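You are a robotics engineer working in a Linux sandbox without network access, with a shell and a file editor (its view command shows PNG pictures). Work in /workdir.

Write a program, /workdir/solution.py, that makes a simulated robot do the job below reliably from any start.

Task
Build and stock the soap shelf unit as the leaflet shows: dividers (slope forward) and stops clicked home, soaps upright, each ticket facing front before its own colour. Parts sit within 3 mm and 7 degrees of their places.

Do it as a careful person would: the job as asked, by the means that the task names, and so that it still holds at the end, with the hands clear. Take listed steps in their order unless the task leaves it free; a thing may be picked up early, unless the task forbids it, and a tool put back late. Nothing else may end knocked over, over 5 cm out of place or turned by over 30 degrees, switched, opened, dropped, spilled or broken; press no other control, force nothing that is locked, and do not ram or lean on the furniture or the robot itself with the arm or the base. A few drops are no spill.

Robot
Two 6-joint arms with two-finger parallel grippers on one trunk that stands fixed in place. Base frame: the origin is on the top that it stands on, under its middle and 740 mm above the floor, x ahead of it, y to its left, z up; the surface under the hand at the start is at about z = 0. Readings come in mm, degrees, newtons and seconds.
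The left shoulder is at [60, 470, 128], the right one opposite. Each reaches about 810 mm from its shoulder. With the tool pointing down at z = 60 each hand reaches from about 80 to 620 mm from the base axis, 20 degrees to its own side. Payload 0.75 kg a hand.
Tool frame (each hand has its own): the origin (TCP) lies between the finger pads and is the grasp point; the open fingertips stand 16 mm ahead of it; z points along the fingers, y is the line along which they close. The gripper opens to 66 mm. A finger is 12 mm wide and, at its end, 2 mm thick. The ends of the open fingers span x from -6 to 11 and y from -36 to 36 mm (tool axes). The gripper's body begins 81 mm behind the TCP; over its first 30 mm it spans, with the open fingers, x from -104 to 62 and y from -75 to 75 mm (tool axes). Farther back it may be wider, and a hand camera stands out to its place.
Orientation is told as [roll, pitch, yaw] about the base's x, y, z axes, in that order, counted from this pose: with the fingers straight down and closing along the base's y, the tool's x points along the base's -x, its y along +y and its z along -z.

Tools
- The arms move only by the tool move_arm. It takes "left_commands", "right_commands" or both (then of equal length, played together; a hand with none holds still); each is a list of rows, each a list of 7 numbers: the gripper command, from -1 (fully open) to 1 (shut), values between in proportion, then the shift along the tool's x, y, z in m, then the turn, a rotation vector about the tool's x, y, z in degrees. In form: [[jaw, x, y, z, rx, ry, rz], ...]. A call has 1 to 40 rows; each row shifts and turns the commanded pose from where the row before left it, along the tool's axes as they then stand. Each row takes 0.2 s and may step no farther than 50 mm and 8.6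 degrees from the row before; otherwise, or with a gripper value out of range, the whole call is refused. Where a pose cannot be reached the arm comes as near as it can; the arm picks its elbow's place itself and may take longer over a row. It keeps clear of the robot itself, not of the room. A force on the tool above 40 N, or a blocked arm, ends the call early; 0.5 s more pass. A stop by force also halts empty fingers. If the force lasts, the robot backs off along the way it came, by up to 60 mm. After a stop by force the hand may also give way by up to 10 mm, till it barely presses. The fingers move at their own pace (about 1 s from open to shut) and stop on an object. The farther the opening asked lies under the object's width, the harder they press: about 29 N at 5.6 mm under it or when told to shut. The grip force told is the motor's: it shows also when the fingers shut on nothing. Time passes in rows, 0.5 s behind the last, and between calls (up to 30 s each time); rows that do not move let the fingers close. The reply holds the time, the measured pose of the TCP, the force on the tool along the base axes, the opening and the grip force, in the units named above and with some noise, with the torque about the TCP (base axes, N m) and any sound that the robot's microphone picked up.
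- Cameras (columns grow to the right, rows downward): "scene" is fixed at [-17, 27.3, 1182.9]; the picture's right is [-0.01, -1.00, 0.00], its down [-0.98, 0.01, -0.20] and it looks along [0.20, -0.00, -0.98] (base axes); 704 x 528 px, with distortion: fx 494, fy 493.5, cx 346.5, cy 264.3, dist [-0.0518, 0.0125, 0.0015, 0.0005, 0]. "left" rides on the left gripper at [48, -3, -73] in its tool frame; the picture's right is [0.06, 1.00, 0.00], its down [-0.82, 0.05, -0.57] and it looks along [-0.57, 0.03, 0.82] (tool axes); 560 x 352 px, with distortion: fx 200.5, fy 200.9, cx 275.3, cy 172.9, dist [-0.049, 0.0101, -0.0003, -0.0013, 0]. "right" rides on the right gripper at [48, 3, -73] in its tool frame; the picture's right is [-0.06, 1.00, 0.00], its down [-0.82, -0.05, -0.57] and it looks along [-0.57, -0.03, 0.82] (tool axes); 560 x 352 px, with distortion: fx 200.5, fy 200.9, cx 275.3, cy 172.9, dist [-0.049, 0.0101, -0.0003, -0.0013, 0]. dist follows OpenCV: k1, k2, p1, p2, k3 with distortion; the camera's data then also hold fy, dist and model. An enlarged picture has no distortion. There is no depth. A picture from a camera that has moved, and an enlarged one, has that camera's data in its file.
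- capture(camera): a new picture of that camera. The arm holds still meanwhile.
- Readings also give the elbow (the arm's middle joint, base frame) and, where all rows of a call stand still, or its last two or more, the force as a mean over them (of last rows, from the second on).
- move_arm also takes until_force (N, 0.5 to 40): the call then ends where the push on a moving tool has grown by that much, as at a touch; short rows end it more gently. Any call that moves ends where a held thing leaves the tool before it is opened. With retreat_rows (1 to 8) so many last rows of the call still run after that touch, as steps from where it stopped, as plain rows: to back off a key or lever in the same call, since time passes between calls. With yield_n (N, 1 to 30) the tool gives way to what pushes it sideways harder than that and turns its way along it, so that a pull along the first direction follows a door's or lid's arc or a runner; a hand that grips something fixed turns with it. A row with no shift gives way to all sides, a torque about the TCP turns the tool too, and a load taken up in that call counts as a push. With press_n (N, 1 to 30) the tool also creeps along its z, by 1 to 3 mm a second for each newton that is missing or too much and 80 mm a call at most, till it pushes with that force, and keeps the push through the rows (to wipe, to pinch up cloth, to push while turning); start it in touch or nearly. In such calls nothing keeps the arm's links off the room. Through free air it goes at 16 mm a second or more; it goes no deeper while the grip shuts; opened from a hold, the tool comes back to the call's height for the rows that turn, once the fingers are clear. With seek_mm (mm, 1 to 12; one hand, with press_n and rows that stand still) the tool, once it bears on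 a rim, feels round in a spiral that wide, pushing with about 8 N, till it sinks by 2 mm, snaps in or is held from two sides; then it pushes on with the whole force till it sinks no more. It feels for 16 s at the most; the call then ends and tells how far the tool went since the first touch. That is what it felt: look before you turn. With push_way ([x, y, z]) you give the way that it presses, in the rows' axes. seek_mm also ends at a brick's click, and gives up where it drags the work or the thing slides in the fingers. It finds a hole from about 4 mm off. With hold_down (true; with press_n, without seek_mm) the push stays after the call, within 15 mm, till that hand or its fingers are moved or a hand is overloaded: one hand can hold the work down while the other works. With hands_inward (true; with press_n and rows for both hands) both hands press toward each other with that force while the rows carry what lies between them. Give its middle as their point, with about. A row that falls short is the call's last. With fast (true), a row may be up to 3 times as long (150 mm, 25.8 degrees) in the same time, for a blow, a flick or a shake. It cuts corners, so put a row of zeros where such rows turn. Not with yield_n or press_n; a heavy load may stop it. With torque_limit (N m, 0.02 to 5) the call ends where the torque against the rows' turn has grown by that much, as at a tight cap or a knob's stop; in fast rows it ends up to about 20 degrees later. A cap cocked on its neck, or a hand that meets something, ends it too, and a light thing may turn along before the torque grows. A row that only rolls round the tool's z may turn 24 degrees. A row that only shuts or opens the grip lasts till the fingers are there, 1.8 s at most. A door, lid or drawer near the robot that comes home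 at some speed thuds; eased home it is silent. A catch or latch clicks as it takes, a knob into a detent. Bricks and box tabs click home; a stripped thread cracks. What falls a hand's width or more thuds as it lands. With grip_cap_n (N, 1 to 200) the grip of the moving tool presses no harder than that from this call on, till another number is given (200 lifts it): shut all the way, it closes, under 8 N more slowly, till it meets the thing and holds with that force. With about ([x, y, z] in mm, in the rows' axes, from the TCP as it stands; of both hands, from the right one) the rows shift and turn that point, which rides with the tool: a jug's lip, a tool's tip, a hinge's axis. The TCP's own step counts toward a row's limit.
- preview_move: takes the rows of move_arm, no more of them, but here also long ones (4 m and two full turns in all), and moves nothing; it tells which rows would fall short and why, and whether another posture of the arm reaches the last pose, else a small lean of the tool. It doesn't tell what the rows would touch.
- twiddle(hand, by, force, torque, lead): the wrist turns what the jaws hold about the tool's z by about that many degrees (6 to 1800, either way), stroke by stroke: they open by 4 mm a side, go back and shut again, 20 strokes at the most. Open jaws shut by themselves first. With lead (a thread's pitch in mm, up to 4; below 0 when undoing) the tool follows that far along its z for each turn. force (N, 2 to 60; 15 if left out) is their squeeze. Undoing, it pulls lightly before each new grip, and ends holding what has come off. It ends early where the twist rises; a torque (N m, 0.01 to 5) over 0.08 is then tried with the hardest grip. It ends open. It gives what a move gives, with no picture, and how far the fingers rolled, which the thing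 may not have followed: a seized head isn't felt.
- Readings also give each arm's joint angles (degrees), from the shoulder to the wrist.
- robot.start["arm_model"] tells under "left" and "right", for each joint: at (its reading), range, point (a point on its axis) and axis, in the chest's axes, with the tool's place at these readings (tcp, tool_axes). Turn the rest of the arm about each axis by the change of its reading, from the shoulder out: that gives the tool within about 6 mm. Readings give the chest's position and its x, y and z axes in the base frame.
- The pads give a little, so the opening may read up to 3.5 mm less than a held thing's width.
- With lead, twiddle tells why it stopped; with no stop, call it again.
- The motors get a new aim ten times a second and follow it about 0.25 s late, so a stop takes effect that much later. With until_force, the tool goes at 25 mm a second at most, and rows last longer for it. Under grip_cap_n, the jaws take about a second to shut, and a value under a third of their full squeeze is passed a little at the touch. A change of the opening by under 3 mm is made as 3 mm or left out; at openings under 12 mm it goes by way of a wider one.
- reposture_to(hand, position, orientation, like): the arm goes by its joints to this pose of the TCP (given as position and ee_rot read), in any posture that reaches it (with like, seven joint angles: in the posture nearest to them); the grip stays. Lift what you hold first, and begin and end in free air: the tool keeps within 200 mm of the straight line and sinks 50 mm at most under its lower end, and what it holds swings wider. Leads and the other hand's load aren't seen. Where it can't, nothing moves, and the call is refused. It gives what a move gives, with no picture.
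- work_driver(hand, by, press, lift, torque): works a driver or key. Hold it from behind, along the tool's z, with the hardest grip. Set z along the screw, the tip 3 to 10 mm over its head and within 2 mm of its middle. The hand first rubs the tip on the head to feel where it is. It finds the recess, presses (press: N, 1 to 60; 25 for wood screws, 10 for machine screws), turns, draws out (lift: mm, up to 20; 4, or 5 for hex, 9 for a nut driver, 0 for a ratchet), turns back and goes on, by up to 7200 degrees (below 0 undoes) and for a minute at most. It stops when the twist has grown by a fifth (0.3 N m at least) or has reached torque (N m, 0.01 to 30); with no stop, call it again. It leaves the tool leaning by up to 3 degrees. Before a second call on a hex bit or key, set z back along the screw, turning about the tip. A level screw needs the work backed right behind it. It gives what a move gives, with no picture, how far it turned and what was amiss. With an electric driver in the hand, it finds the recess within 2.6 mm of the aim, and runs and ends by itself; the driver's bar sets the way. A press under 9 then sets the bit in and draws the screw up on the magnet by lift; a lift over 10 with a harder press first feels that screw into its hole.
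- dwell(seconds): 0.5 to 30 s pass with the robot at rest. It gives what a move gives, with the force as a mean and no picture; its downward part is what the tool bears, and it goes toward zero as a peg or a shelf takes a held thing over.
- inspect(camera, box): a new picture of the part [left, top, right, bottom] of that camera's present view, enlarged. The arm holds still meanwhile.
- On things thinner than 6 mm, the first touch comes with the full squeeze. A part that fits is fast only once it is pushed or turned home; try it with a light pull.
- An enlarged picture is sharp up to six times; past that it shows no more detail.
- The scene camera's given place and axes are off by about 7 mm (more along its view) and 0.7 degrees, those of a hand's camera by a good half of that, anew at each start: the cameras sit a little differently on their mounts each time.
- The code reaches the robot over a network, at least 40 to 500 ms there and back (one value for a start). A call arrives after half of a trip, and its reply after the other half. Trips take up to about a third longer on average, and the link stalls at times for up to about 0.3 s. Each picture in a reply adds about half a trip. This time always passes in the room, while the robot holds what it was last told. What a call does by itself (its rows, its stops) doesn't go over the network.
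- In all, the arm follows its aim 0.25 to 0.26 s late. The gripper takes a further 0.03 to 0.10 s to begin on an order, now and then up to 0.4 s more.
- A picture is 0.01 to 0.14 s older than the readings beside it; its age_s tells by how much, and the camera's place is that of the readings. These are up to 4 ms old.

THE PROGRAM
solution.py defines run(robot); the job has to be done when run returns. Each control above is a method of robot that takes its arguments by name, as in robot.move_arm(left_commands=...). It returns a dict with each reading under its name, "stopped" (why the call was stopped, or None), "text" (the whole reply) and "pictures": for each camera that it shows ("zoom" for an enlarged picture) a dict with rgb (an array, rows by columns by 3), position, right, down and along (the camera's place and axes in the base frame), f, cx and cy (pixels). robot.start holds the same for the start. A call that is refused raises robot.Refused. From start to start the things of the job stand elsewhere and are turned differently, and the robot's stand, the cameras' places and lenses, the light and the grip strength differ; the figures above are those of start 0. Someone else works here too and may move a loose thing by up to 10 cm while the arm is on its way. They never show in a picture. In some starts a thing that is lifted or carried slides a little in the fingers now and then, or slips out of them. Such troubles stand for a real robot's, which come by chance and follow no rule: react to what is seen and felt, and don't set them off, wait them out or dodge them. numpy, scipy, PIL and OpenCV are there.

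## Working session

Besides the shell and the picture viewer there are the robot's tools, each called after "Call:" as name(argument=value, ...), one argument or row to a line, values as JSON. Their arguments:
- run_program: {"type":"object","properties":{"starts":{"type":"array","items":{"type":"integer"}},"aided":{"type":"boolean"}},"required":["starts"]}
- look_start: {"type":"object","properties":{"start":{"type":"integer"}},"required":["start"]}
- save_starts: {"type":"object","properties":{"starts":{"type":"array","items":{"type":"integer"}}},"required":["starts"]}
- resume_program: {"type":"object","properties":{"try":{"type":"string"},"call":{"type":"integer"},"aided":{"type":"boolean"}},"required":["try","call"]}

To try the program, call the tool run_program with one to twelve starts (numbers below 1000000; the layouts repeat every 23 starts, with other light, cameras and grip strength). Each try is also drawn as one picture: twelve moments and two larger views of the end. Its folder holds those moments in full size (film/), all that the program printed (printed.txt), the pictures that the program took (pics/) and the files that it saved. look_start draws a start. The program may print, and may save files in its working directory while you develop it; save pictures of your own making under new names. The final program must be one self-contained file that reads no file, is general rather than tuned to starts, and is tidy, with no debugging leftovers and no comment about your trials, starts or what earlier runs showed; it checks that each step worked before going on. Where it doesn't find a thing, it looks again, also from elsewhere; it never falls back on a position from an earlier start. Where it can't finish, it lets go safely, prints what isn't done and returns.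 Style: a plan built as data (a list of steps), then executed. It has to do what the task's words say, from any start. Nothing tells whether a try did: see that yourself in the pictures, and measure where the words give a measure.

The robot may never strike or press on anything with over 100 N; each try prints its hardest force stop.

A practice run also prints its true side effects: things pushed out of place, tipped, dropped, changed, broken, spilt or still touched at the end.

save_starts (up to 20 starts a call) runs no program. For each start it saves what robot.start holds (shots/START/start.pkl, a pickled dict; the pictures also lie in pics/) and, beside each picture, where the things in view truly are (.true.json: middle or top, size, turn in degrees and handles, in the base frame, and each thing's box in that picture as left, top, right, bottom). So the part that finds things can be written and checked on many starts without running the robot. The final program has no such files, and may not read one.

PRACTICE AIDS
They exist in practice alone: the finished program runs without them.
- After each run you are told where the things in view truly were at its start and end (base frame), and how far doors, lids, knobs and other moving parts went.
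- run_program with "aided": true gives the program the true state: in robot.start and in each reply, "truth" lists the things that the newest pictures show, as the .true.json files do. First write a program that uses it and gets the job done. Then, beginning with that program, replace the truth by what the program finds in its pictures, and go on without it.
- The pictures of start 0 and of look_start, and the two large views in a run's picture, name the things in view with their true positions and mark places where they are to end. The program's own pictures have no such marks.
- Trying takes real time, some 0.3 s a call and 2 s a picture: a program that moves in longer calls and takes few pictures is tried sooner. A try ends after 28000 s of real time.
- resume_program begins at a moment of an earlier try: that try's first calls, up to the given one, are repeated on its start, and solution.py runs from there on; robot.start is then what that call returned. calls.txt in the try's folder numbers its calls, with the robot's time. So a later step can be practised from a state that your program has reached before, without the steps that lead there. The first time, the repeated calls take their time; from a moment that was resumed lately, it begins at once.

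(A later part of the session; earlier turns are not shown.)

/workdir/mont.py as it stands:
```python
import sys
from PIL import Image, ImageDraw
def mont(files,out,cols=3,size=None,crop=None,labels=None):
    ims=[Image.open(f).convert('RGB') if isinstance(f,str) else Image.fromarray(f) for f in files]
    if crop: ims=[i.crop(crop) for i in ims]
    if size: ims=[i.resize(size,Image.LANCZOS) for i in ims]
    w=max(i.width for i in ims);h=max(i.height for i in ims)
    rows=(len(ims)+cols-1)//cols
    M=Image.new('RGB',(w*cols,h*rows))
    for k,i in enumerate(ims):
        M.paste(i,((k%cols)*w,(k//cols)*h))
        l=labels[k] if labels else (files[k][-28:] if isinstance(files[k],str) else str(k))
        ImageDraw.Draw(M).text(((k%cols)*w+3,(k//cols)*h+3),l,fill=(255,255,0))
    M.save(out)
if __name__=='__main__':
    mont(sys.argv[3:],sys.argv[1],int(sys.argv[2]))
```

View /workdir/m1.png

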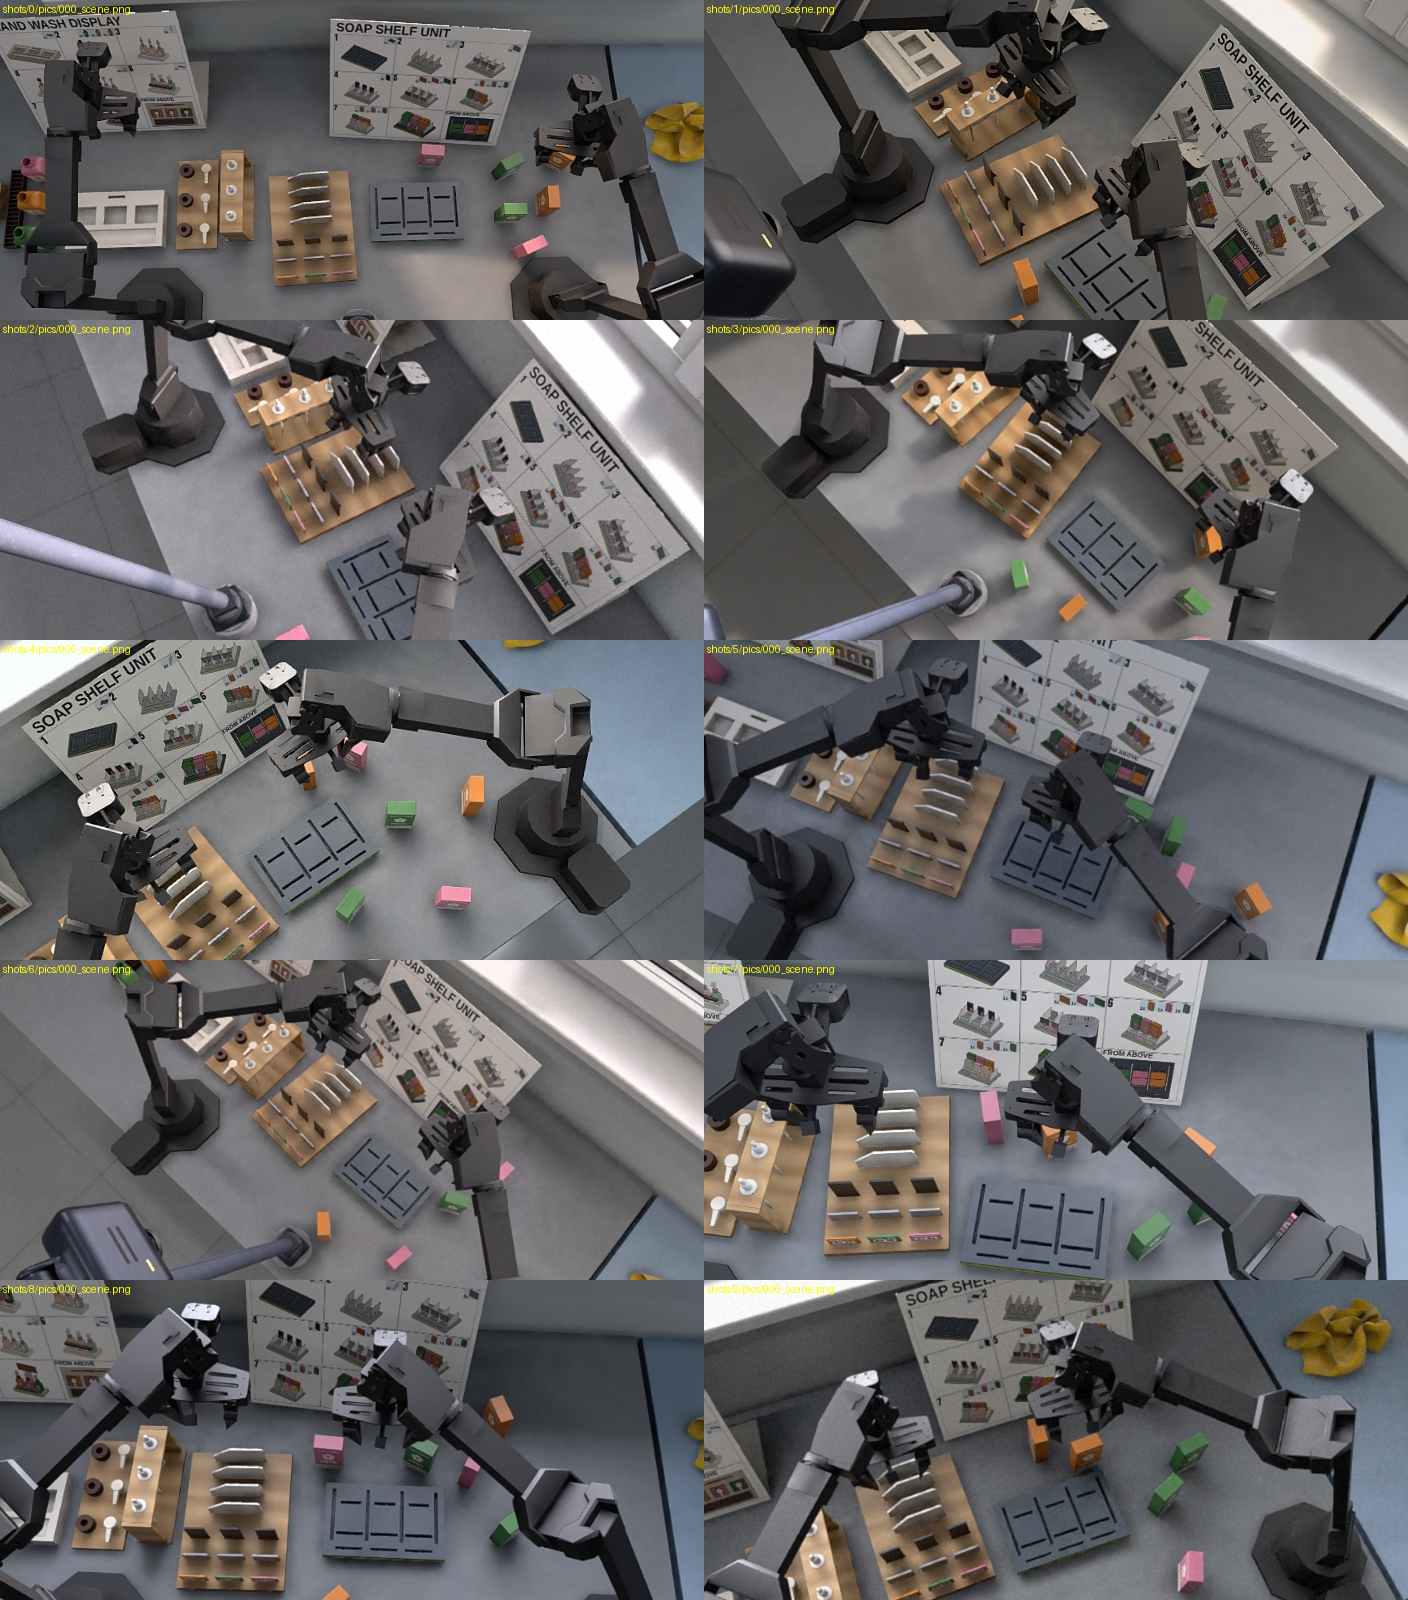

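View /workdir/m2.png

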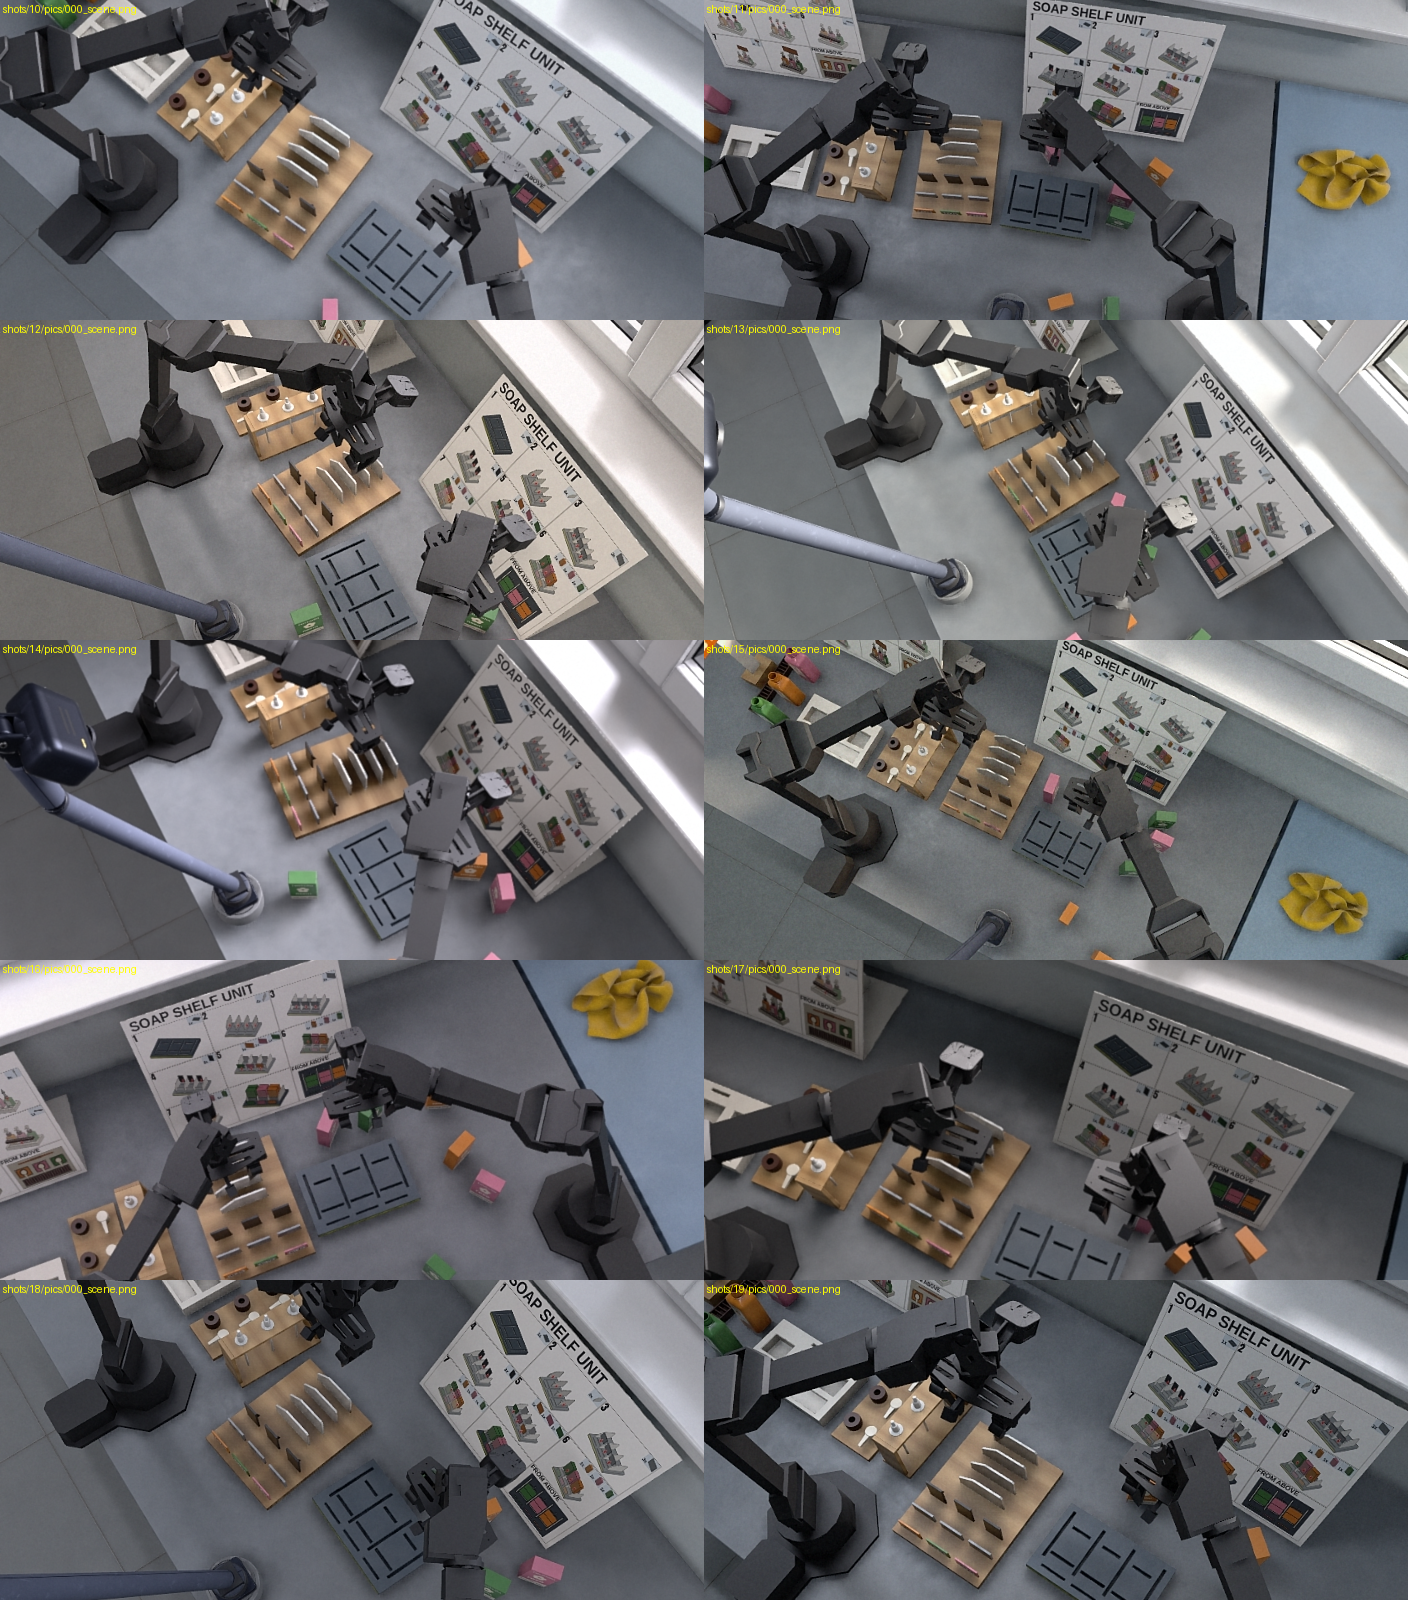

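```bash
cd /workdir; cat > solution.py <<'E'
import pickle, time, numpy as np
from scipy.spatial.transform import Rotation as Rot
R0=np.diag([-1.,1,-1])
LOG=[]
def pose(r,h):
    return np.array(r[h+'_position']), Rot.from_euler('xyz',r[h+'_ee_rot'],degrees=True).as_matrix()@R0
def rows(p0,Ra,p1,Rb,jaw,step=40,ang=8):
    rv=Rot.from_matrix(Ra.T@Rb).as_rotvec(degrees=True)
    n=int(max(1,np.ceil(np.linalg.norm(p1-p0)/step),np.ceil(np.linalg.norm(rv)/ang)))
    out=[];R=Ra
    for i in range(n):
        out.append([jaw,*(R.T@(p1-p0)/n/1000),*(rv/n)])
        R=R@Rot.from_rotvec(rv/n,degrees=True).as_matrix()
    return [[float(v) for v in r] for r in out]
def run(robot):
    r=robot.start
    cmd={h:pose(r,h) for h in('left','right')}
    def go(h,p,e,jaw,**k):
        Rb=Rot.from_euler('xyz',e,degrees=True).as_matrix()@R0
        p=np.array(p,float)
        t=time.time()
        r=robot.move_arm(**{h+'_commands':rows(*cmd[h],p,Rb,jaw)},**k)
        cmd[h]=(p,Rb)
        LOG.append(r)
        print(h,p,e,'->',r[h+'_position'],r[h+'_ee_rot'],r[h+'_ft_force'],r[h+'_gripper_width'],r[h+'_joint angles'],r['time'],r['stopped'],list(r.get('pictures',{})),round(time.time()-t,2))
        return r
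    def cap(h,box=None):
        t=time.time()
        r=robot.capture(camera=h) if box is None else robot.inspect(camera=h,box=box)
        LOG.append(r);print('cap',list(r.keys()),r['text'][:100],round(time.time()-t,2))
    r=go('right',[280,-150,120],[0,0,0],-1);print(r['text'])
    cap('right')
    go('right',[280,-150,120],[0,0,0],-1)
    go('right',[280,-150,120],[0,0,0],1)
    go('right',[280,-150,120],[0,0,0],1)
    cap('right')
    for d in (1,2,3,4,5,6,8,10,9,8,7,6,5,4,2,0):
        go('right',[280+d,-150,120],[0,0,0],1)
    for d in (1,2,3,4,5,6,8,10,9,8,7,6,5,4,2,0):
        go('right',[280,-150,120-d],[0,0,0],1)
    go('right',[280,-150,60],[0,0,0],1)
    cap('right');cap('right',[140,40,420,216]);cap('right',[233,120,326,179])
    go('right',[280,-150,60],[0,0,0],-1);go('right',[280,-150,60],[0,0,0],-1)
    cap('right');cap('right',[140,40,420,216])
    go('right',[280,-150,150],[0,0,0],-1)
    go('right',[280,-300,200],[0,0,0],-1)
    go('left',[300,130,130],[0,0,0],-1)
    cap('left')
    go('left',[220,130,110],[0,0,0],-1)
    cap('left')
    go('left',[220,110,110],[0,0,-90],-1)
    cap('left')
    cap('scene')
    print(robot.preview_move(left_commands=[[-1,-0.2,0,0,0,0,0]])['text'])
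    pickle.dump(LOG,open('log.pkl','wb'))
E
```

```text
(no output)
```

Call:
run_program(
  starts=[0],
)

```text
start 0: the program ran to its end; ended at 52 s after 56 calls; force stops 0; side effects: none; picture: runs/003_start0/film.png
truly, at the start (base frame, mm): green price ticket middle [132.0, 97.0, 23.0], turned -87.0 degrees; green soap carton middle [265.0, -370.0, 42.0], turned 88.0 degrees; green soap carton middle [381.0, -375.0, 42.0], turned 115.0 degrees; pink price ticket middle [136.0, 33.0, 23.0], turned -87.0 degrees; pink soap carton middle [181.0, -407.0, 42.0], turned -68.0 degrees; pink soap carton middle [413.0, -188.0, 42.0], turned -95.0 degrees; orange price ticket middle [129.0, 161.0, 23.0], turned -87.0 degrees; orange soap carton middle [292.0, -462.0, 42.0], turned 179.0 degrees; orange soap carton middle [404.0, -503.0, 42.0], turned 58.0 degrees; divider middle [262.0, 104.0, 35.0], turned -177.0 degrees; divider middle [298.0, 106.0, 35.0], turned -177.0 degrees; divider middle [334.0, 108.0, 35.0], turned -177.0 degrees; divider middle [370.0, 110.0, 35.0], turned -177.0 degrees; front stop middle [169.0, 163.0, 23.0], turned -87.0 degrees; back stop middle [216.0, 166.0, 36.0], turned -87.0 degrees; front stop middle [172.0, 99.0, 23.0], turned -87.0 degrees
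truly, at the end (base frame, mm): green price ticket middle [132.0, 97.0, 23.0], turned -87.0 degrees; green soap carton middle [265.0, -370.0, 42.0], turned 88.0 degrees; green soap carton middle [381.0, -375.0, 42.0], turned 115.0 degrees; pink price ticket middle [136.0, 33.0, 23.0], turned -87.0 degrees; pink soap carton middle [181.0, -407.0, 42.0], turned -68.0 degrees; pink soap carton middle [413.0, -188.0, 42.0], turned -95.0 degrees; orange price ticket middle [129.0, 161.0, 23.0], turned -87.0 degrees; orange soap carton middle [292.0, -462.0, 42.0], turned 179.0 degrees; orange soap carton middle [404.0, -503.0, 42.0], turned 58.0 degrees; divider middle [262.0, 104.0, 35.0], turned -177.0 degrees; divider middle [298.0, 106.0, 35.0], turned -177.0 degrees; divider middle [334.0, 108.0, 35.0], turned -177.0 degrees; divider middle [370.0, 110.0, 35.0], turned -177.0 degrees; front stop middle [169.0, 163.0, 23.0], turned -87.0 degrees; back stop middle [216.0, 166.0, 36.0], turned -87.0 degrees; front stop middle [172.0, 99.0, 23.0], turned -87.0 degrees
.9, -5.9, -5.5] 0.0 [55.6, 9.4, 0.0, 100.7, -0.3, 70.9, 55.6] 34.8 None [] 0.77
right [ 280. -150.  120.] [0, 0, 0] -> [279.1, -152.0, 112.8] [-1.1, 0.3, 0.1] [-3.4, -4.8, -5.1] 0.0 [55.6, 9.4, 0.0, 100.4, -0.3, 71.3, 55.6] 35.7 None [] 0.77
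right [ 280. -150.   60.] [0, 0, 0] -> [281.1, -151.3, 65.3] [0.1, -0.5, 0.1] [0.5, 2.2, 4.6] 0.0 [55.4, 12.4, 0.0, 106.1, -0.4, 61.1, 55.5] 36.8 None [] 0.96
cap ['stopped', 'text', 'taken', 'pictures'] taken 0.55
cap ['stopped', 'text', '1.92 times; it has an f, cx and cy of its own', 'pictures'] 1.92 times; it has an f, cx and cy of its own 0.57
cap ['stopped', 'text', '5.91 times; it has an f, cx and cy of its own', 'pictures'] 5.91 times; it has an f, cx and cy of its own 0.55
right [ 280. -150.   60.] [0, 0, 0] -> [281.1, -152.4, 61.9] [-0.1, -0.4, 0.2] [-2.6, -2.7, 0.7] 65.5 [55.3, 12.8, 0.0, 106.3, -0.3, 60.8, 55.2] 39.4 None [] 1.29
right [ 280. -150.   60.] [0, 0, 0] -> [281.1, -152.4, 61.8] [-0.1, -0.3, 0.2] [-3.7, -3.3, 1.1] 65.5 [55.3, 12.8, 0.0, 106.3, -0.3, 60.8, 55.2] 40.3 None [] 1.04
cap ['stopped', 'text', 'taken', 'pictures'] taken 0.52
cap ['stopped', 'text', '1.92 times; it has an f, cx and cy of its own', 'pictures'] 1.92 times; it has an f, cx and cy of its own 0.49
right [ 280. -150.  150.] [0, 0, 0] -> [279.5, -153.4, 138.5] [-1.9, 0.9, 0.2] [-0.6, -0.2, -7.5] 65.5 [55.4, 8.5, 0.0, 96.6, -0.3, 77.1, 55.2] 42.2 None [] 1.17
right [ 280. -300.  200.] [0, 0, 0] -> [281.2, -298.9, 198.1] [-0.6, 0.3, 0.2] [9.0, 6.8, 3.1] 65.5 [38.0, -14.2, 0.0, 111.1, -0.3, 83.8, 37.7] 43.8 None [] 1.32
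left [300. 130. 130.] [0, 0, 0] -> [299.0, 131.3, 125.7] [1.2, -0.1, 0.1] [-6.9, 10.7, -2.0] 66.0 [55.2, 13.7, 0.0, 91.8, -0.8, 75.5, 55.4] 46.5 None [] 2.26
cap ['stopped', 'text', 'taken', 'pictures'] taken 0.76
left [220. 130. 110.] [0, 0, 0] -> [222.3, 130.4, 101.8] [1.9, -0.1, -0.1] [5.7, -13.4, 0.3] 66.0 [64.9, 8.9, 0.0, 103.5, -0.9, 69.4, 65.1] 48.1 None [] 0.99
cap ['stopped', 'text', 'taken', 'pictures'] taken 0.58
left [220. 110. 110.] [0, 0, -90] -> [222.4, 113.7, 106.4] [0.7, 0.9, -89.5] [-5.0, 12.4, -3.2] 66.0 [66.0, 10.4, 0.0, 100.3, -1.1, 69.8, -23.1] 51.5 None [] 2.11
cap ['stopped', 'text', 'taken', 'pictures'] taken 0.56
cap ['stopped', 'text', 'taken', 'pictures'] taken 0.95
left hand would fall short: row 1 (row 1: the arm is stretched; short by 6.0 mm and 0.0 degrees; no clear posture reaches the last pose from here; it does with the tool turned by [-15.0, 0.0, 0.0] degrees about the base axes)
```

```bash
cd /workdir; d=$(ls -d runs/* | tail -1); ls $d $d/pics | tr '\n' ' '; cut -c1-260 $d/printed.txt
```

```text
runs/003_start0: calls.txt film film.png log.pkl pics printed.txt solution.py  runs/003_start0/pics: 000_left.json 000_left.png 000_right.json 000_right.png 000_scene.json 000_scene.png 002_right.json 002_right.png 007_right.json 007_right.png 046_right.json 046_right.png 047_zoom.json 047_zoom.png 048_zoom.json 048_zoom.png 052_right.json 052_right.png 053_zoom.json 053_zoom.png 058_left.json 058_left.png 060_left.json 060_left.png 062_left.json 062_left.png 064_scene.json 064_scene.png right [ 280. -150.  120.] [0, 0, 0] -> [275.5, -155.1, 118.4] [-0.7, 0.1, 0.0] [-6.3, -9.8, -1.3] 66.0 [55.8, 8.0, 0.0, 101.3, -0.3, 71.4, 55.8] 2.2 None [] 1.78
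time: 2.2
left_position: [396.6, 469.5, 282.4]
left_ee_rot: [0.1, 0.7, 0.1]
left_ft_force: [1.6, -0.3, 1.0]
left_ft_torque: [0.01, 0.05, -0.03]
left_gripper_width: 66.0
left_gripper_force: 0.1
left_joint angles: [0.2, -3.0, 0.0, 83.2, -0.1, 100.5, 0.2]
left_elbow: [103.8, 470.0, 431.2]
right_position: [275.5, -155.1, 118.4]
right_ee_rot: [-0.7, 0.1, 0.0]
right_ft_force: [-6.3, -9.8, -1.3]
right_ft_torque: [-0.19, 0.2, 0.01]
right_gripper_width: 66.0
right_gripper_force: 0.1
right_joint angles: [55.8, 8.0, 0.0, 101.3, -0.3, 71.4, 55.8]
right_elbow: [117.2, -386.8, 416.9]
right joints allow a turn about the tool's z of: [120.0, -230.0]
chest position: [-0.0, -0.0, 127.8]
chest axes: [[1.0, 0.0, 0.0], [0.0, 1.0, 0.0], [0.0, 0.0, 1.0]]
cap ['stopped', 'text', 'taken', 'pictures'] taken 0.57
right [ 280. -150.  120.] [0, 0, 0] -> [275.7, -153.9, 117.9] [-0.6, 0.0, 0.0] [-6.2, -9.5, -1.1] 66.0 [55.8, 8.1, 0.0, 101.1, -0.3, 71.3, 55.8] 3.4 None [] 0.75
right [ 280. -150.  120.] [0, 0, 0] -> [276.5, -152.9, 117.9] [-0.4, -0.1, 0.0] [-4.1, -6.6, -1.2] 0.0 [55.8, 8.2, 0.0, 101.0, -0.3, 71.1, 55.8] 5.5 None [] 1.53
right [ 280. -150.  120.] [0, 0, 0] -> [276.6, -152.7, 118.0] [-0.4, -0.1, 0.0] [-4.1, -6.1, 0.1] 0.0 [55.8, 8.2, 0.0, 101.0, -0.3, 71.1, 55.8] 6.5 None [] 0.91
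cap ['stopped', 'text', 'taken', 'pictures'] taken 0.51
right [ 281. -150.  120.] [0, 0, 0] -> [276.9, -152.1, 118.2] [-0.3, -0.1, 0.1] [-7.9, -8.9, -1.5] 0.0 [55.8, 8.3, 0.0, 100.9, -0.3, 71.1, 55.8] 7.7 None [] 0.67
right [ 282. -150.  120.] [0, 0, 0] -> [278.3, -151.3, 118.4] [-0.2, -0.2, 0.1] [-7.9, -9.2, -2.6] 0.0 [55.7, 8.5, 0.0, 100.6, -0.3, 71.1, 55.7] 8.6 None [] 0.62
right [ 283. -150.  120.] [0, 0, 0] -> [280.2, -151.4, 118.4] [-0.2, -0.2, 0.1] [-6.2, -7.6, -2.6] 0.0 [55.5, 8.6, 0.0, 100.4, -0.3, 71.1, 55.4] 9.5 None [] 0.63
right [ 284. -150.  120.] [0, 0, 0] -> [281.7, -152.0, 118.6] [-0.2, -0.2, 0.1] [-6.9, -9.7, -2.8] 0.0 [55.3, 8.6, 0.0, 100.3, -0.3, 71.1, 55.2] 10.4 None [] 0.62
right [ 285. -150.  120.] [0, 0, 0] -> [282.3, -151.4, 119.5] [-0.2, -0.2, 0.1] [-7.8, -9.6, -2.5] 0.0 [55.2, 8.7, 0.0, 100.0, -0.3, 71.3, 55.1] 11.3 None [] 0.6
right [ 286. -150.  120.] [0, 0, 0] -> [284.5, -151.3, 119.7] [-0.2, -0.2, 0.1] [-7.1, -8.9, -2.4] 0.0 [55.0, 9.0, 0.0, 99.6, -0.3, 71.4, 54.9] 12.2 None [] 0.99
right [ 288. -150.  120.] [0, 0, 0] -> [286.2, -151.1, 119.5] [-0.2, -0.2, 0.1] [-8.3, -9.3, -3.8] 0.0 [54.8, 9.2, 0.0, 99.3, -0.3, 71.5, 54.7] 13.1 None [] 0.81
right [ 290. -150.  120.] [0, 0, 0] -> [287.8, -151.7, 119.7] [-0.2, -0.2, 0.1] [-7.3, -9.3, -2.2] 0.0 [54.5, 9.3, 0.0, 99.2, -0.3, 71.6, 54.5] 14.0 None [] 0.75
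right [ 289. -150.  120.] [0, 0, 0] -> [288.2, -151.4, 119.8] [-0.2, -0.2, 0.1] [-4.6, -6.3, -1.5] 0.0 [54.5, 9.4, 0.0, 99.0, -0.3, 71.7, 54.5] 14.9 None [] 0.74
right [ 288. -150.  120.] [0, 0, 0] -> [288.3, -151.4, 119.8] [-0.2, -0.2, 0.1] [-3.2, -5.2, -0.2] 0.0 [54.5, 9.4, 0.0, 99.0, -0.3, 71.7, 54.5] 15.8 None [] 0.78
right [ 287. -150.  120.] [0, 0, 0] -> [288.3, -151.3, 119.8] [-0.2, -0.2, 0.1] [-1.9, -2.2, 1.4] 0.0 [54.5, 9.4, 0.0, 99.0, -0.3, 71.7, 54.5] 16.7 None [] 0.78
right [ 286. -150.  120.] [0, 0, 0] -> [288.1, -151.0, 119.9] [-0.2, -0.2, 0.0] [-0.8, -2.2, 0.2] 0.0 [54.6, 9.4, 0.0, 99.0, -0.3, 71.7, 54.6] 17.6 None [] 1.05
right [ 285. -150.  120.] [0, 0, 0] -> [287.2, -150.4, 119.6] [-0.3, -0.2, 0.0] [2.7, 3.7, 2.9] 0.0 [54.8, 9.4, 0.0, 99.0, -0.3, 71.7, 54.8] 18.5 None [] 0.74
right [ 284. -150.  120.] [0, 0, 0] -> [286.4, -150.0, 119.6] [-0.3, -0.2, 0.0] [3.5, 4.4, 3.1] 0.0 [54.9, 9.4, 0.0, 99.0, -0.3, 71.7, 54.9] 19.4 None [] 0.65
right [ 282. -150.  120.] [0, 0, 0] -> [284.4, -149.5, 119.0] [-0.4, -0.1, 0.1] [5.0, 5.1, 2.7] 0.0 [55.1, 9.4, 0.0, 99.2, -0.3, 71.7, 55.1] 20.3 None [] 0.66
right [ 280. -150.  120.] [0, 0, 0] -> [282.1, -150.5, 116.5] [-0.7, 0.1, 0.1] [5.6, 6.7, 3.1] 0.0 [55.3, 9.4, 0.0, 99.6, -0.3, 71.6, 55.3] 21.2 None [] 0.66
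right [ 280. -150.  119.] [0, 0, 0] -> [281.8, -150.7, 116.1] [-0.8, 0.1, 0.1] [5.6, 6.1, 2.3] 0.0 [55.3, 9.4, 0.0, 99.7, -0.3, 71.6, 55.3] 22.1 None [] 0.66
right [ 280. -150.  118.] [0, 0, 0] -> [281.5, -149.8, 115.9] [-0.7, 0.0, 0.1] [5.7, 6.4, 2.9] 0.0 [55.5, 9.4, 0.0, 99.8, -0.3, 71.4, 55.5] 23.0 None [] 1.03
right [ 280. -150.  117.] [0, 0, 0] -> [281.7, -149.3, 115.7] [-0.5, -0.1, 0.1] [4.7, 5.5, 3.1] 0.0 [55.5, 9.4, 0.0, 99.8, -0.3, 71.2, 55.5] 23.9 None [] 0.65
right [ 280. -150.  116.] [0, 0, 0] -> [281.1, -149.5, 114.8] [-0.5, -0.1, 0.1] [3.0, 6.4, 3.8] 0.0 [55.5, 9.4, 0.0, 100.0, -0.3, 70.9, 55.5] 24.8 None [] 0.64
right [ 280. -150.  115.] [0, 0, 0] -> [281.2, -149.3, 114.5] [-0.4, -0.1, 0.1] [5.5, 5.0, 3.2] 0.0 [55.5, 9.4, 0.0, 100.1, -0.3, 70.8, 55.5] 25.7 None [] 0.66
right [ 280. -150.  114.] [0, 0, 0] -> [281.1, -149.4, 114.3] [-0.4, -0.1, 0.1] [3.9, 5.2, 3.5] 0.0 [55.5, 9.4, 0.0, 100.1, -0.3, 70.8, 55.5] 26.6 None [] 0.62
right [ 280. -150.  112.] [0, 0, 0] -> [281.5, -149.4, 112.4] [-0.2, -0.3, 0.1] [4.3, 3.8, 4.2] 0.0 [55.6, 9.4, 0.0, 100.5, -0.3, 70.2, 55.5] 27.6 None [] 0.62
right [ 280. -150.  110.] [0, 0, 0] -> [280.6, -150.1, 110.2] [-0.3, -0.2, 0.1] [3.6, 4.2, 3.8] 0.0 [55.6, 9.4, 0.0, 100.9, -0.3, 69.8, 55.6] 28.5 None [] 1.03
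right [ 280. -150.  111.] [0, 0, 0] -> [280.3, -149.9, 110.1] [-0.3, -0.2, 0.1] [-0.5, -1.0, 1.4] 0.0 [55.6, 9.4, 0.0, 101.0, -0.3, 69.8, 55.6] 29.4 None [] 0.83
right [ 280. -150.  112.] [0, 0, 0] -> [280.1, -150.2, 110.0] [-0.4, -0.2, 0.1] [0.2, -0.5, -1.8] 0.0 [55.6, 9.4, 0.0, 101.0, -0.3, 69.9, 55.6] 30.3 None [] 0.78
right [ 280. -150.  113.] [0, 0, 0] -> [279.8, -150.4, 109.9] [-0.4, -0.1, 0.1] [-0.1, -0.8, -1.0] 0.0 [55.6, 9.4, 0.0, 101.0, -0.3, 69.9, 55.6] 31.2 None [] 0.77
right [ 280. -150.  114.] [0, 0, 0] -> [279.5, -150.8, 110.0] [-0.6, 0.0, 0.1] [-2.1, -2.1, -1.7] 0.0 [55.6, 9.4, 0.0, 101.0, -0.3, 70.1, 55.6] 32.1 None [] 0.74
right [ 280. -150.  115.] [0, 0, 0] -> [279.4, -151.5, 110.1] [-0.7, 0.1, 0.1] [-3.4, -4.8, -4.5] 0.0 [55.6, 9.4, 0.0, 100.9, -0.3, 70.3, 55.6] 33.0 None [] 0.71
right [ 280. -150.  116.] [0, 0, 0] -> [279.2, -151.8, 110.3] [-0.8, 0.1, 0.1] [-2.5, -4.0, -4.8] 0.0 [55.6, 9.4, 0.0, 100.9, -0.3, 70.5, 55.6] 33.9 None [] 1.04
right [ 280. -150.  118.] [0, 0, 0] -> [278.8, -152.0, 111.4] [-1.0, 0.2, 0.1] [-3.9, -5.9, -5.5] 0.0 [55.6, 9.4, 0.0, 100.7, -0.3, 70.9, 55.6] 34.8 None [] 0.77
right [ 280. -150.  120.] [0, 0, 0] -> [279.1, -152.0, 112.8] [-1.1, 0.3, 0.1] [-3.4, -4.8, -5.1] 0.0 [55.6, 9.4, 0.0, 100.4, -0.3, 71.3, 55.6] 35.7 None [] 0.77
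right [ 280. -150.   60.] [0, 0, 0] -> [281.1, -151.3, 65.3] [0.1, -0.5, 0.1] [0.5, 2.2, 4.6] 0.0 [55.4, 12.4, 0.0, 106.1, -0.4, 61.1, 55.5] 36.8 None [] 0.96
cap ['stopped', 'text', 'taken', 'pictures'] taken 0.55
cap ['stopped', 'text', '1.92 times; it has an f, cx and cy of its own', 'pictures'] 1.92 times; it has an f, cx and cy of its own 0.57
cap ['stopped', 'text', '5.91 times; it has an f, cx and cy of its own', 'pictures'] 5.91 times; it has an f, cx and cy of its own 0.55
right [ 280. -150.   60.] [0, 0, 0] -> [281.1, -152.4, 61.9] [-0.1, -0.4, 0.2] [-2.6, -2.7, 0.7] 65.5 [55.3, 12.8, 0.0, 106.3, -0.3, 60.8, 55.2] 39.4 None [] 1.29
right [ 280. -150.   60.] [0, 0, 0] -> [281.1, -152.4, 61.8] [-0.1, -0.3, 0.2] [-3.7, -3.3, 1.1] 65.5 [55.3, 12.8, 0.0, 106.3, -0.3, 60.8, 55.2] 40.3 None [] 1.04
cap ['stopped', 'text', 'taken', 'pictures'] taken 0.52
cap ['stopped', 'text', '1.92 times; it has an f, cx and cy of its own', 'pictures'] 1.92 times; it has an f, cx and cy of its own 0.49
right [ 280. -150.  150.] [0, 0, 0] -> [279.5, -153.4, 138.5] [-1.9, 0.9, 0.2] [-0.6, -0.2, -7.5] 65.5 [55.4, 8.5, 0.0, 96.6, -0.3, 77.1, 55.2] 42.2 None [] 1.17
right [ 280. -300.  200.] [0, 0, 0] -> [281.2, -298.9, 198.1] [-0.6, 0.3, 0.2] [9.0, 6.8, 3.1] 65.5 [38.0, -14.2, 0.0, 111.1, -0.3, 83.8, 37.7] 43.8 None [] 1.32
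left [300. 130. 130.] [0, 0, 0] -> [299.0, 131.3, 125.7] [1.2, -0.1, 0.1] [-6.9, 10.7, -2.0] 66.0 [55.2, 13.7, 0.0, 91.8, -0.8, 75.5, 55.4] 46.5 None [] 2.26
cap ['stopped', 'text', 'taken', 'pictures'] taken 0.76
left [220. 130. 110.] [0, 0, 0] -> [222.3, 130.4, 101.8] [1.9, -0.1, -0.1] [5.7, -13.4, 0.3] 66.0 [64.9, 8.9, 0.0, 103.5, -0.9, 69.4, 65.1] 48.1 None [] 0.99
cap ['stopped', 'text', 'taken', 'pictures'] taken 0.58
left [220. 110. 110.] [0, 0, -90] -> [222.4, 113.7, 106.4] [0.7, 0.9, -89.5] [-5.0, 12.4, -3.2] 66.0 [66.0, 10.4, 0.0, 100.3, -1.1, 69.8, -23.1] 51.5 None [] 2.11
cap ['stopped', 'text', 'taken', 'pictures'] taken 0.56
cap ['stopped', 'text', 'taken', 'pictures'] taken 0.95
left hand would fall short: row 1 (row 1: the arm is stretched; short by 6.0 mm and 0.0 degrees; no clear posture reaches the last pose from here; it does with the tool turned by [-15.0, 0.0, 0.0] degrees about the base axes)
```

```bash
cd /workdir; d=runs/003_start0/pics; python3 mont.py m1.png 3 $d/002_right.png $d/007_right.png $d/046_right.png $d/047_zoom.png $d/048_zoom.png $d/052_right.png $d/058_left.png $d/060_left.png $d/062_left.png; python3 -c "
from PIL import Image
for f in ('047_zoom','048_zoom','002_right'): print(Image.open('$d/'+f+'.png').size)"; cat $d/047_zoom.json; echo; cat $d/046_right.json; head -5 runs/003_start0/calls.txt | cut -c1-200
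```

```text
(560, 350)
(560, 350)
(560, 352)
{"position": [232.4, -149.1, 136.4], "right": [0.0585, 0.9983, 0.0006], "down": [0.8119, -0.048, 0.5819], "along": [0.581, -0.0335, -0.8133], "f": 384.3, "cx": 269.2, "cy": 265.1, "age_s": 0.094}
{"position": [232.2, -149.1, 137.7], "right": [0.0584, 0.9983, 0.0029], "down": [0.8111, -0.0491, 0.5829], "along": [0.582, -0.0317, -0.8125], "f": 200.5, "cx": 275.3, "cy": 172.9, "fy": 200.9, "dist": [-0.049, 0.0101, -0.0003, -0.0013, 0], "model": "radial", "age_s": 0.07}1 2.2 s move_arm
2 2.4 s capture
3 3.4 s move_arm
4 5.5 s move_arm
5 6.5 s move_arm
```

View /workdir/m1.png

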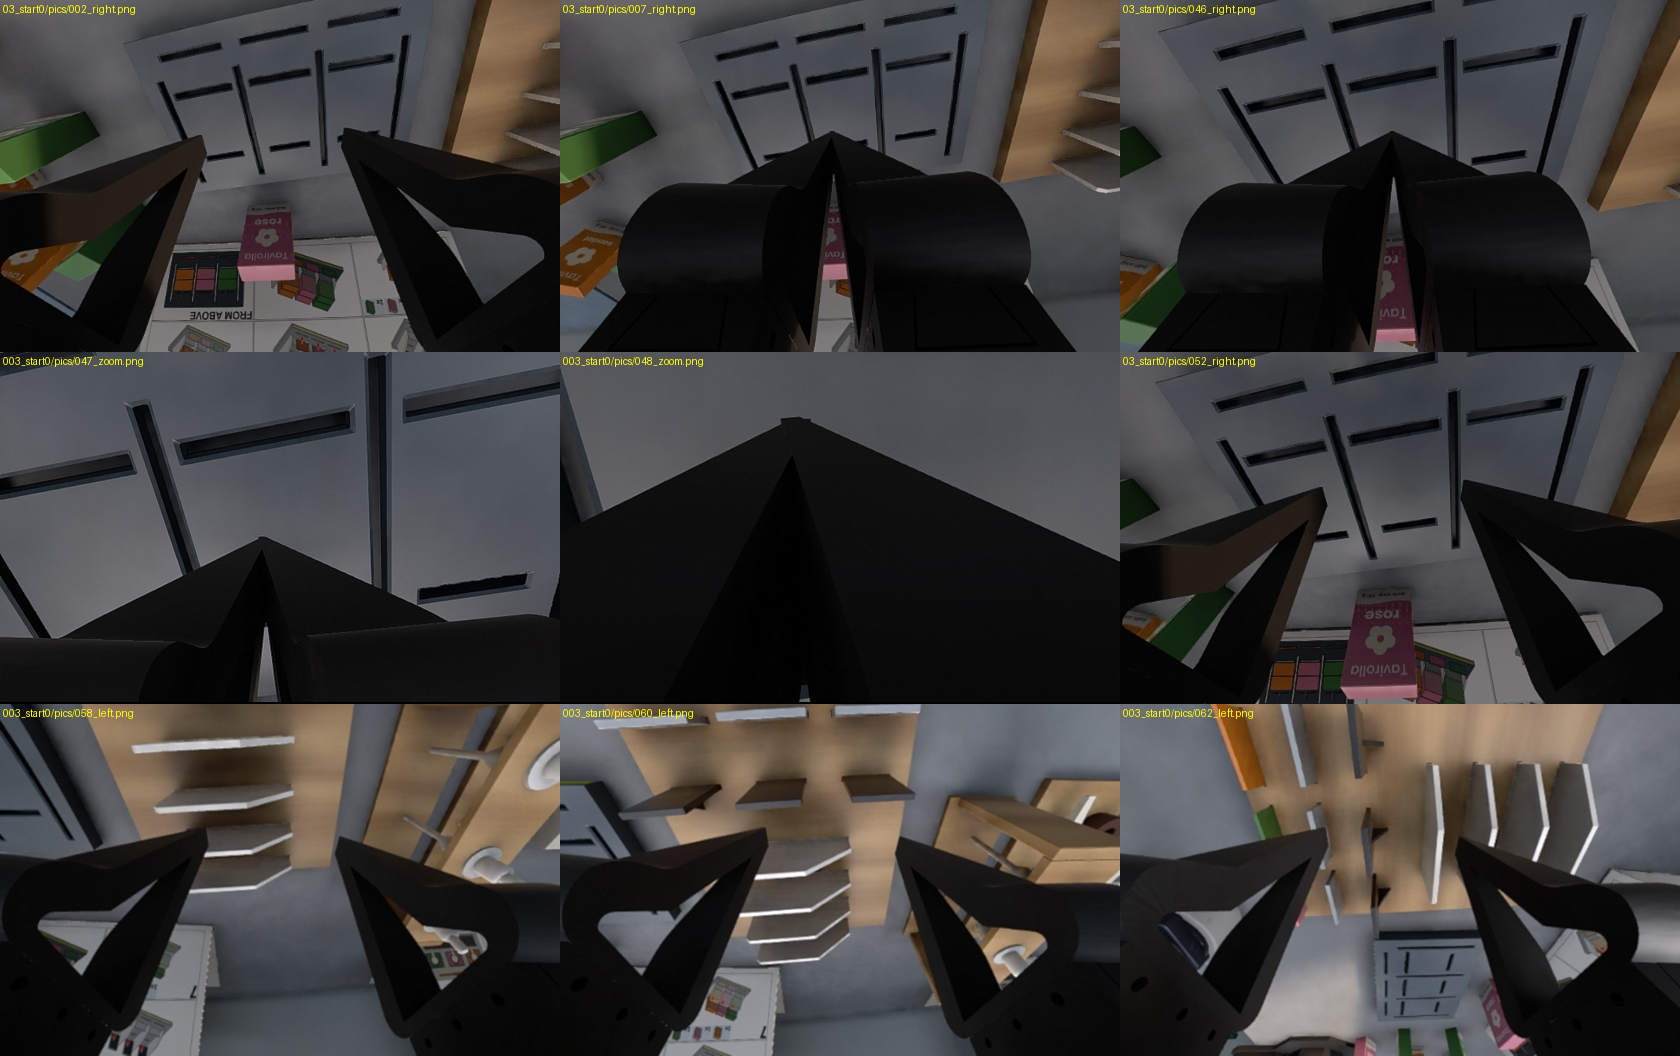

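```bash
cd /workdir; cat > dev.py <<'E'
import json, pickle, numpy as np, cv2
from PIL import Image
from mont import mont
np.set_printoptions(precision=2,suppress=True,linewidth=160)
def loadpic(p):
    p=p.replace('.png','')
    d=json.load(open(p+'.json')); d['rgb']=np.array(Image.open(p+'.png').convert('RGB')); return d
def proj(d,P):
    P=np.asarray(P,float)
    R=np.array([d['right'],d['down'],d['along']]); q=(P-np.array(d['position']))@R.T
    x=q[...,0]/q[...,2];y=q[...,1]/q[...,2]
    if 'dist' in d:
        k1,k2,p1,p2,k3=d['dist'];r=x*x+y*y;s=1+k1*r+k2*r*r
        x,y=x*s+2*p1*x*y+p2*(r+2*x*x),y*s+p1*(r+2*y*y)+2*p2*x*y
    return np.stack([d['f']*x+d['cx'],d.get('fy',d['f'])*y+d['cy']],-1)
def back(d,uv,z):
    uv=np.asarray(uv,float);R=np.array([d['right'],d['down'],d['along']])
    r=np.stack([(uv[...,0]-d['cx'])/d['f'],(uv[...,1]-d['cy'])/d['f'],np.ones(uv.shape[:-1])],-1)@R
    p=np.array(d['position']);return p+r*((z-p[2])/r[...,2])[...,None]
def rect(d,c,yaw,z,hx,hy,s):
    a=np.radians(yaw);xs=np.arange(hx,-hx,-1/s);ys=np.arange(hy,-hy,-1/s)
    X,Y=np.meshgrid(xs,ys,indexing='ij')
    P=np.stack([c[0]+X*np.cos(a)-Y*np.sin(a),c[1]+X*np.sin(a)+Y*np.cos(a),np.full_like(X,z)],-1)
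    uv=proj(d,P).astype(np.float32)
    return cv2.remap(d['rgb'],uv[...,0],uv[...,1],cv2.INTER_CUBIC)
E
python3 - <<'E'
from dev import *
d=loadpic('runs/002_start0/pics/007_zoom')
c=back(d,[[36,113],[565,97],[588,429],[49,444]],14);print(c,np.linalg.norm(c-np.roll(c,1,0),axis=1),c.mean(0))
e=c[1]-c[0];yaw=np.degrees(np.arctan2(e[1],e[0]))+90;print(yaw)
im=rect(d,c.mean(0),yaw,14,75,115,6)
im=np.clip(im*1.7,0,255).astype(np.uint8)
for x in range(-70,71,10):
    cv2.line(im,(0,(75-x)*6),(12,(75-x)*6),(255,255,0));cv2.putText(im,str(x),(14,(75-x)*6+4),0,.4,(255,255,0))
for y in range(-110,111,10):
    cv2.line(im,((115-y)*6,0),((115-y)*6,12),(255,255,0));cv2.putText(im,str(y),((115-y)*6-10,24),0,.4,(255,255,0))
Image.fromarray(im).save('m1.png')
d=loadpic('runs/002_start0/pics/006_zoom')
print(back(d,[[152,68],[470,43],[508,482],[176,509]],14))
print(back(d,[[388,225],[398,224],[296,232],[238,250]],np.array([64,64,64,40])))
print(back(d,[[186,473],[270,467],[407,456],[490,449],[182,404],[265,398],[182,325],[246,321],[406,305],[467,302]],np.array([40,40,40,40,40,40,66,66,66,66])))
E
```

```text
[[ 366.82  -33.6    14.  ]
 [ 371.25 -259.73   14.  ]
 [ 226.27 -261.06   14.  ]
 [ 222.58  -35.98   14.  ]] [144.26 226.18 144.99 225.11] [ 296.73 -147.59   14.  ]
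1.1221424373170095
[[389.12 215.66  14.  ]
 [402.97  19.27  14.  ]
 [129.73   0.2   14.  ]
 [116.06 196.39  14.  ]]
[[274.43  68.66  64.  ]
 [274.96  62.84  64.  ]
 [270.88 122.11  64.  ]
 [266.48 158.43  40.  ]]
[[133.94 187.18  40.  ]
 [136.86 138.56  40.  ]
 [142.33  59.14  40.  ]
 [145.84  10.94  40.  ]
 [174.46 190.13  40.  ]
 [177.43 141.77  40.  ]
 [216.09 187.15  66.  ]
 [217.99 150.42  66.  ]
 [226.3   58.44  66.  ]
 [227.64  23.32  66.  ]]
```

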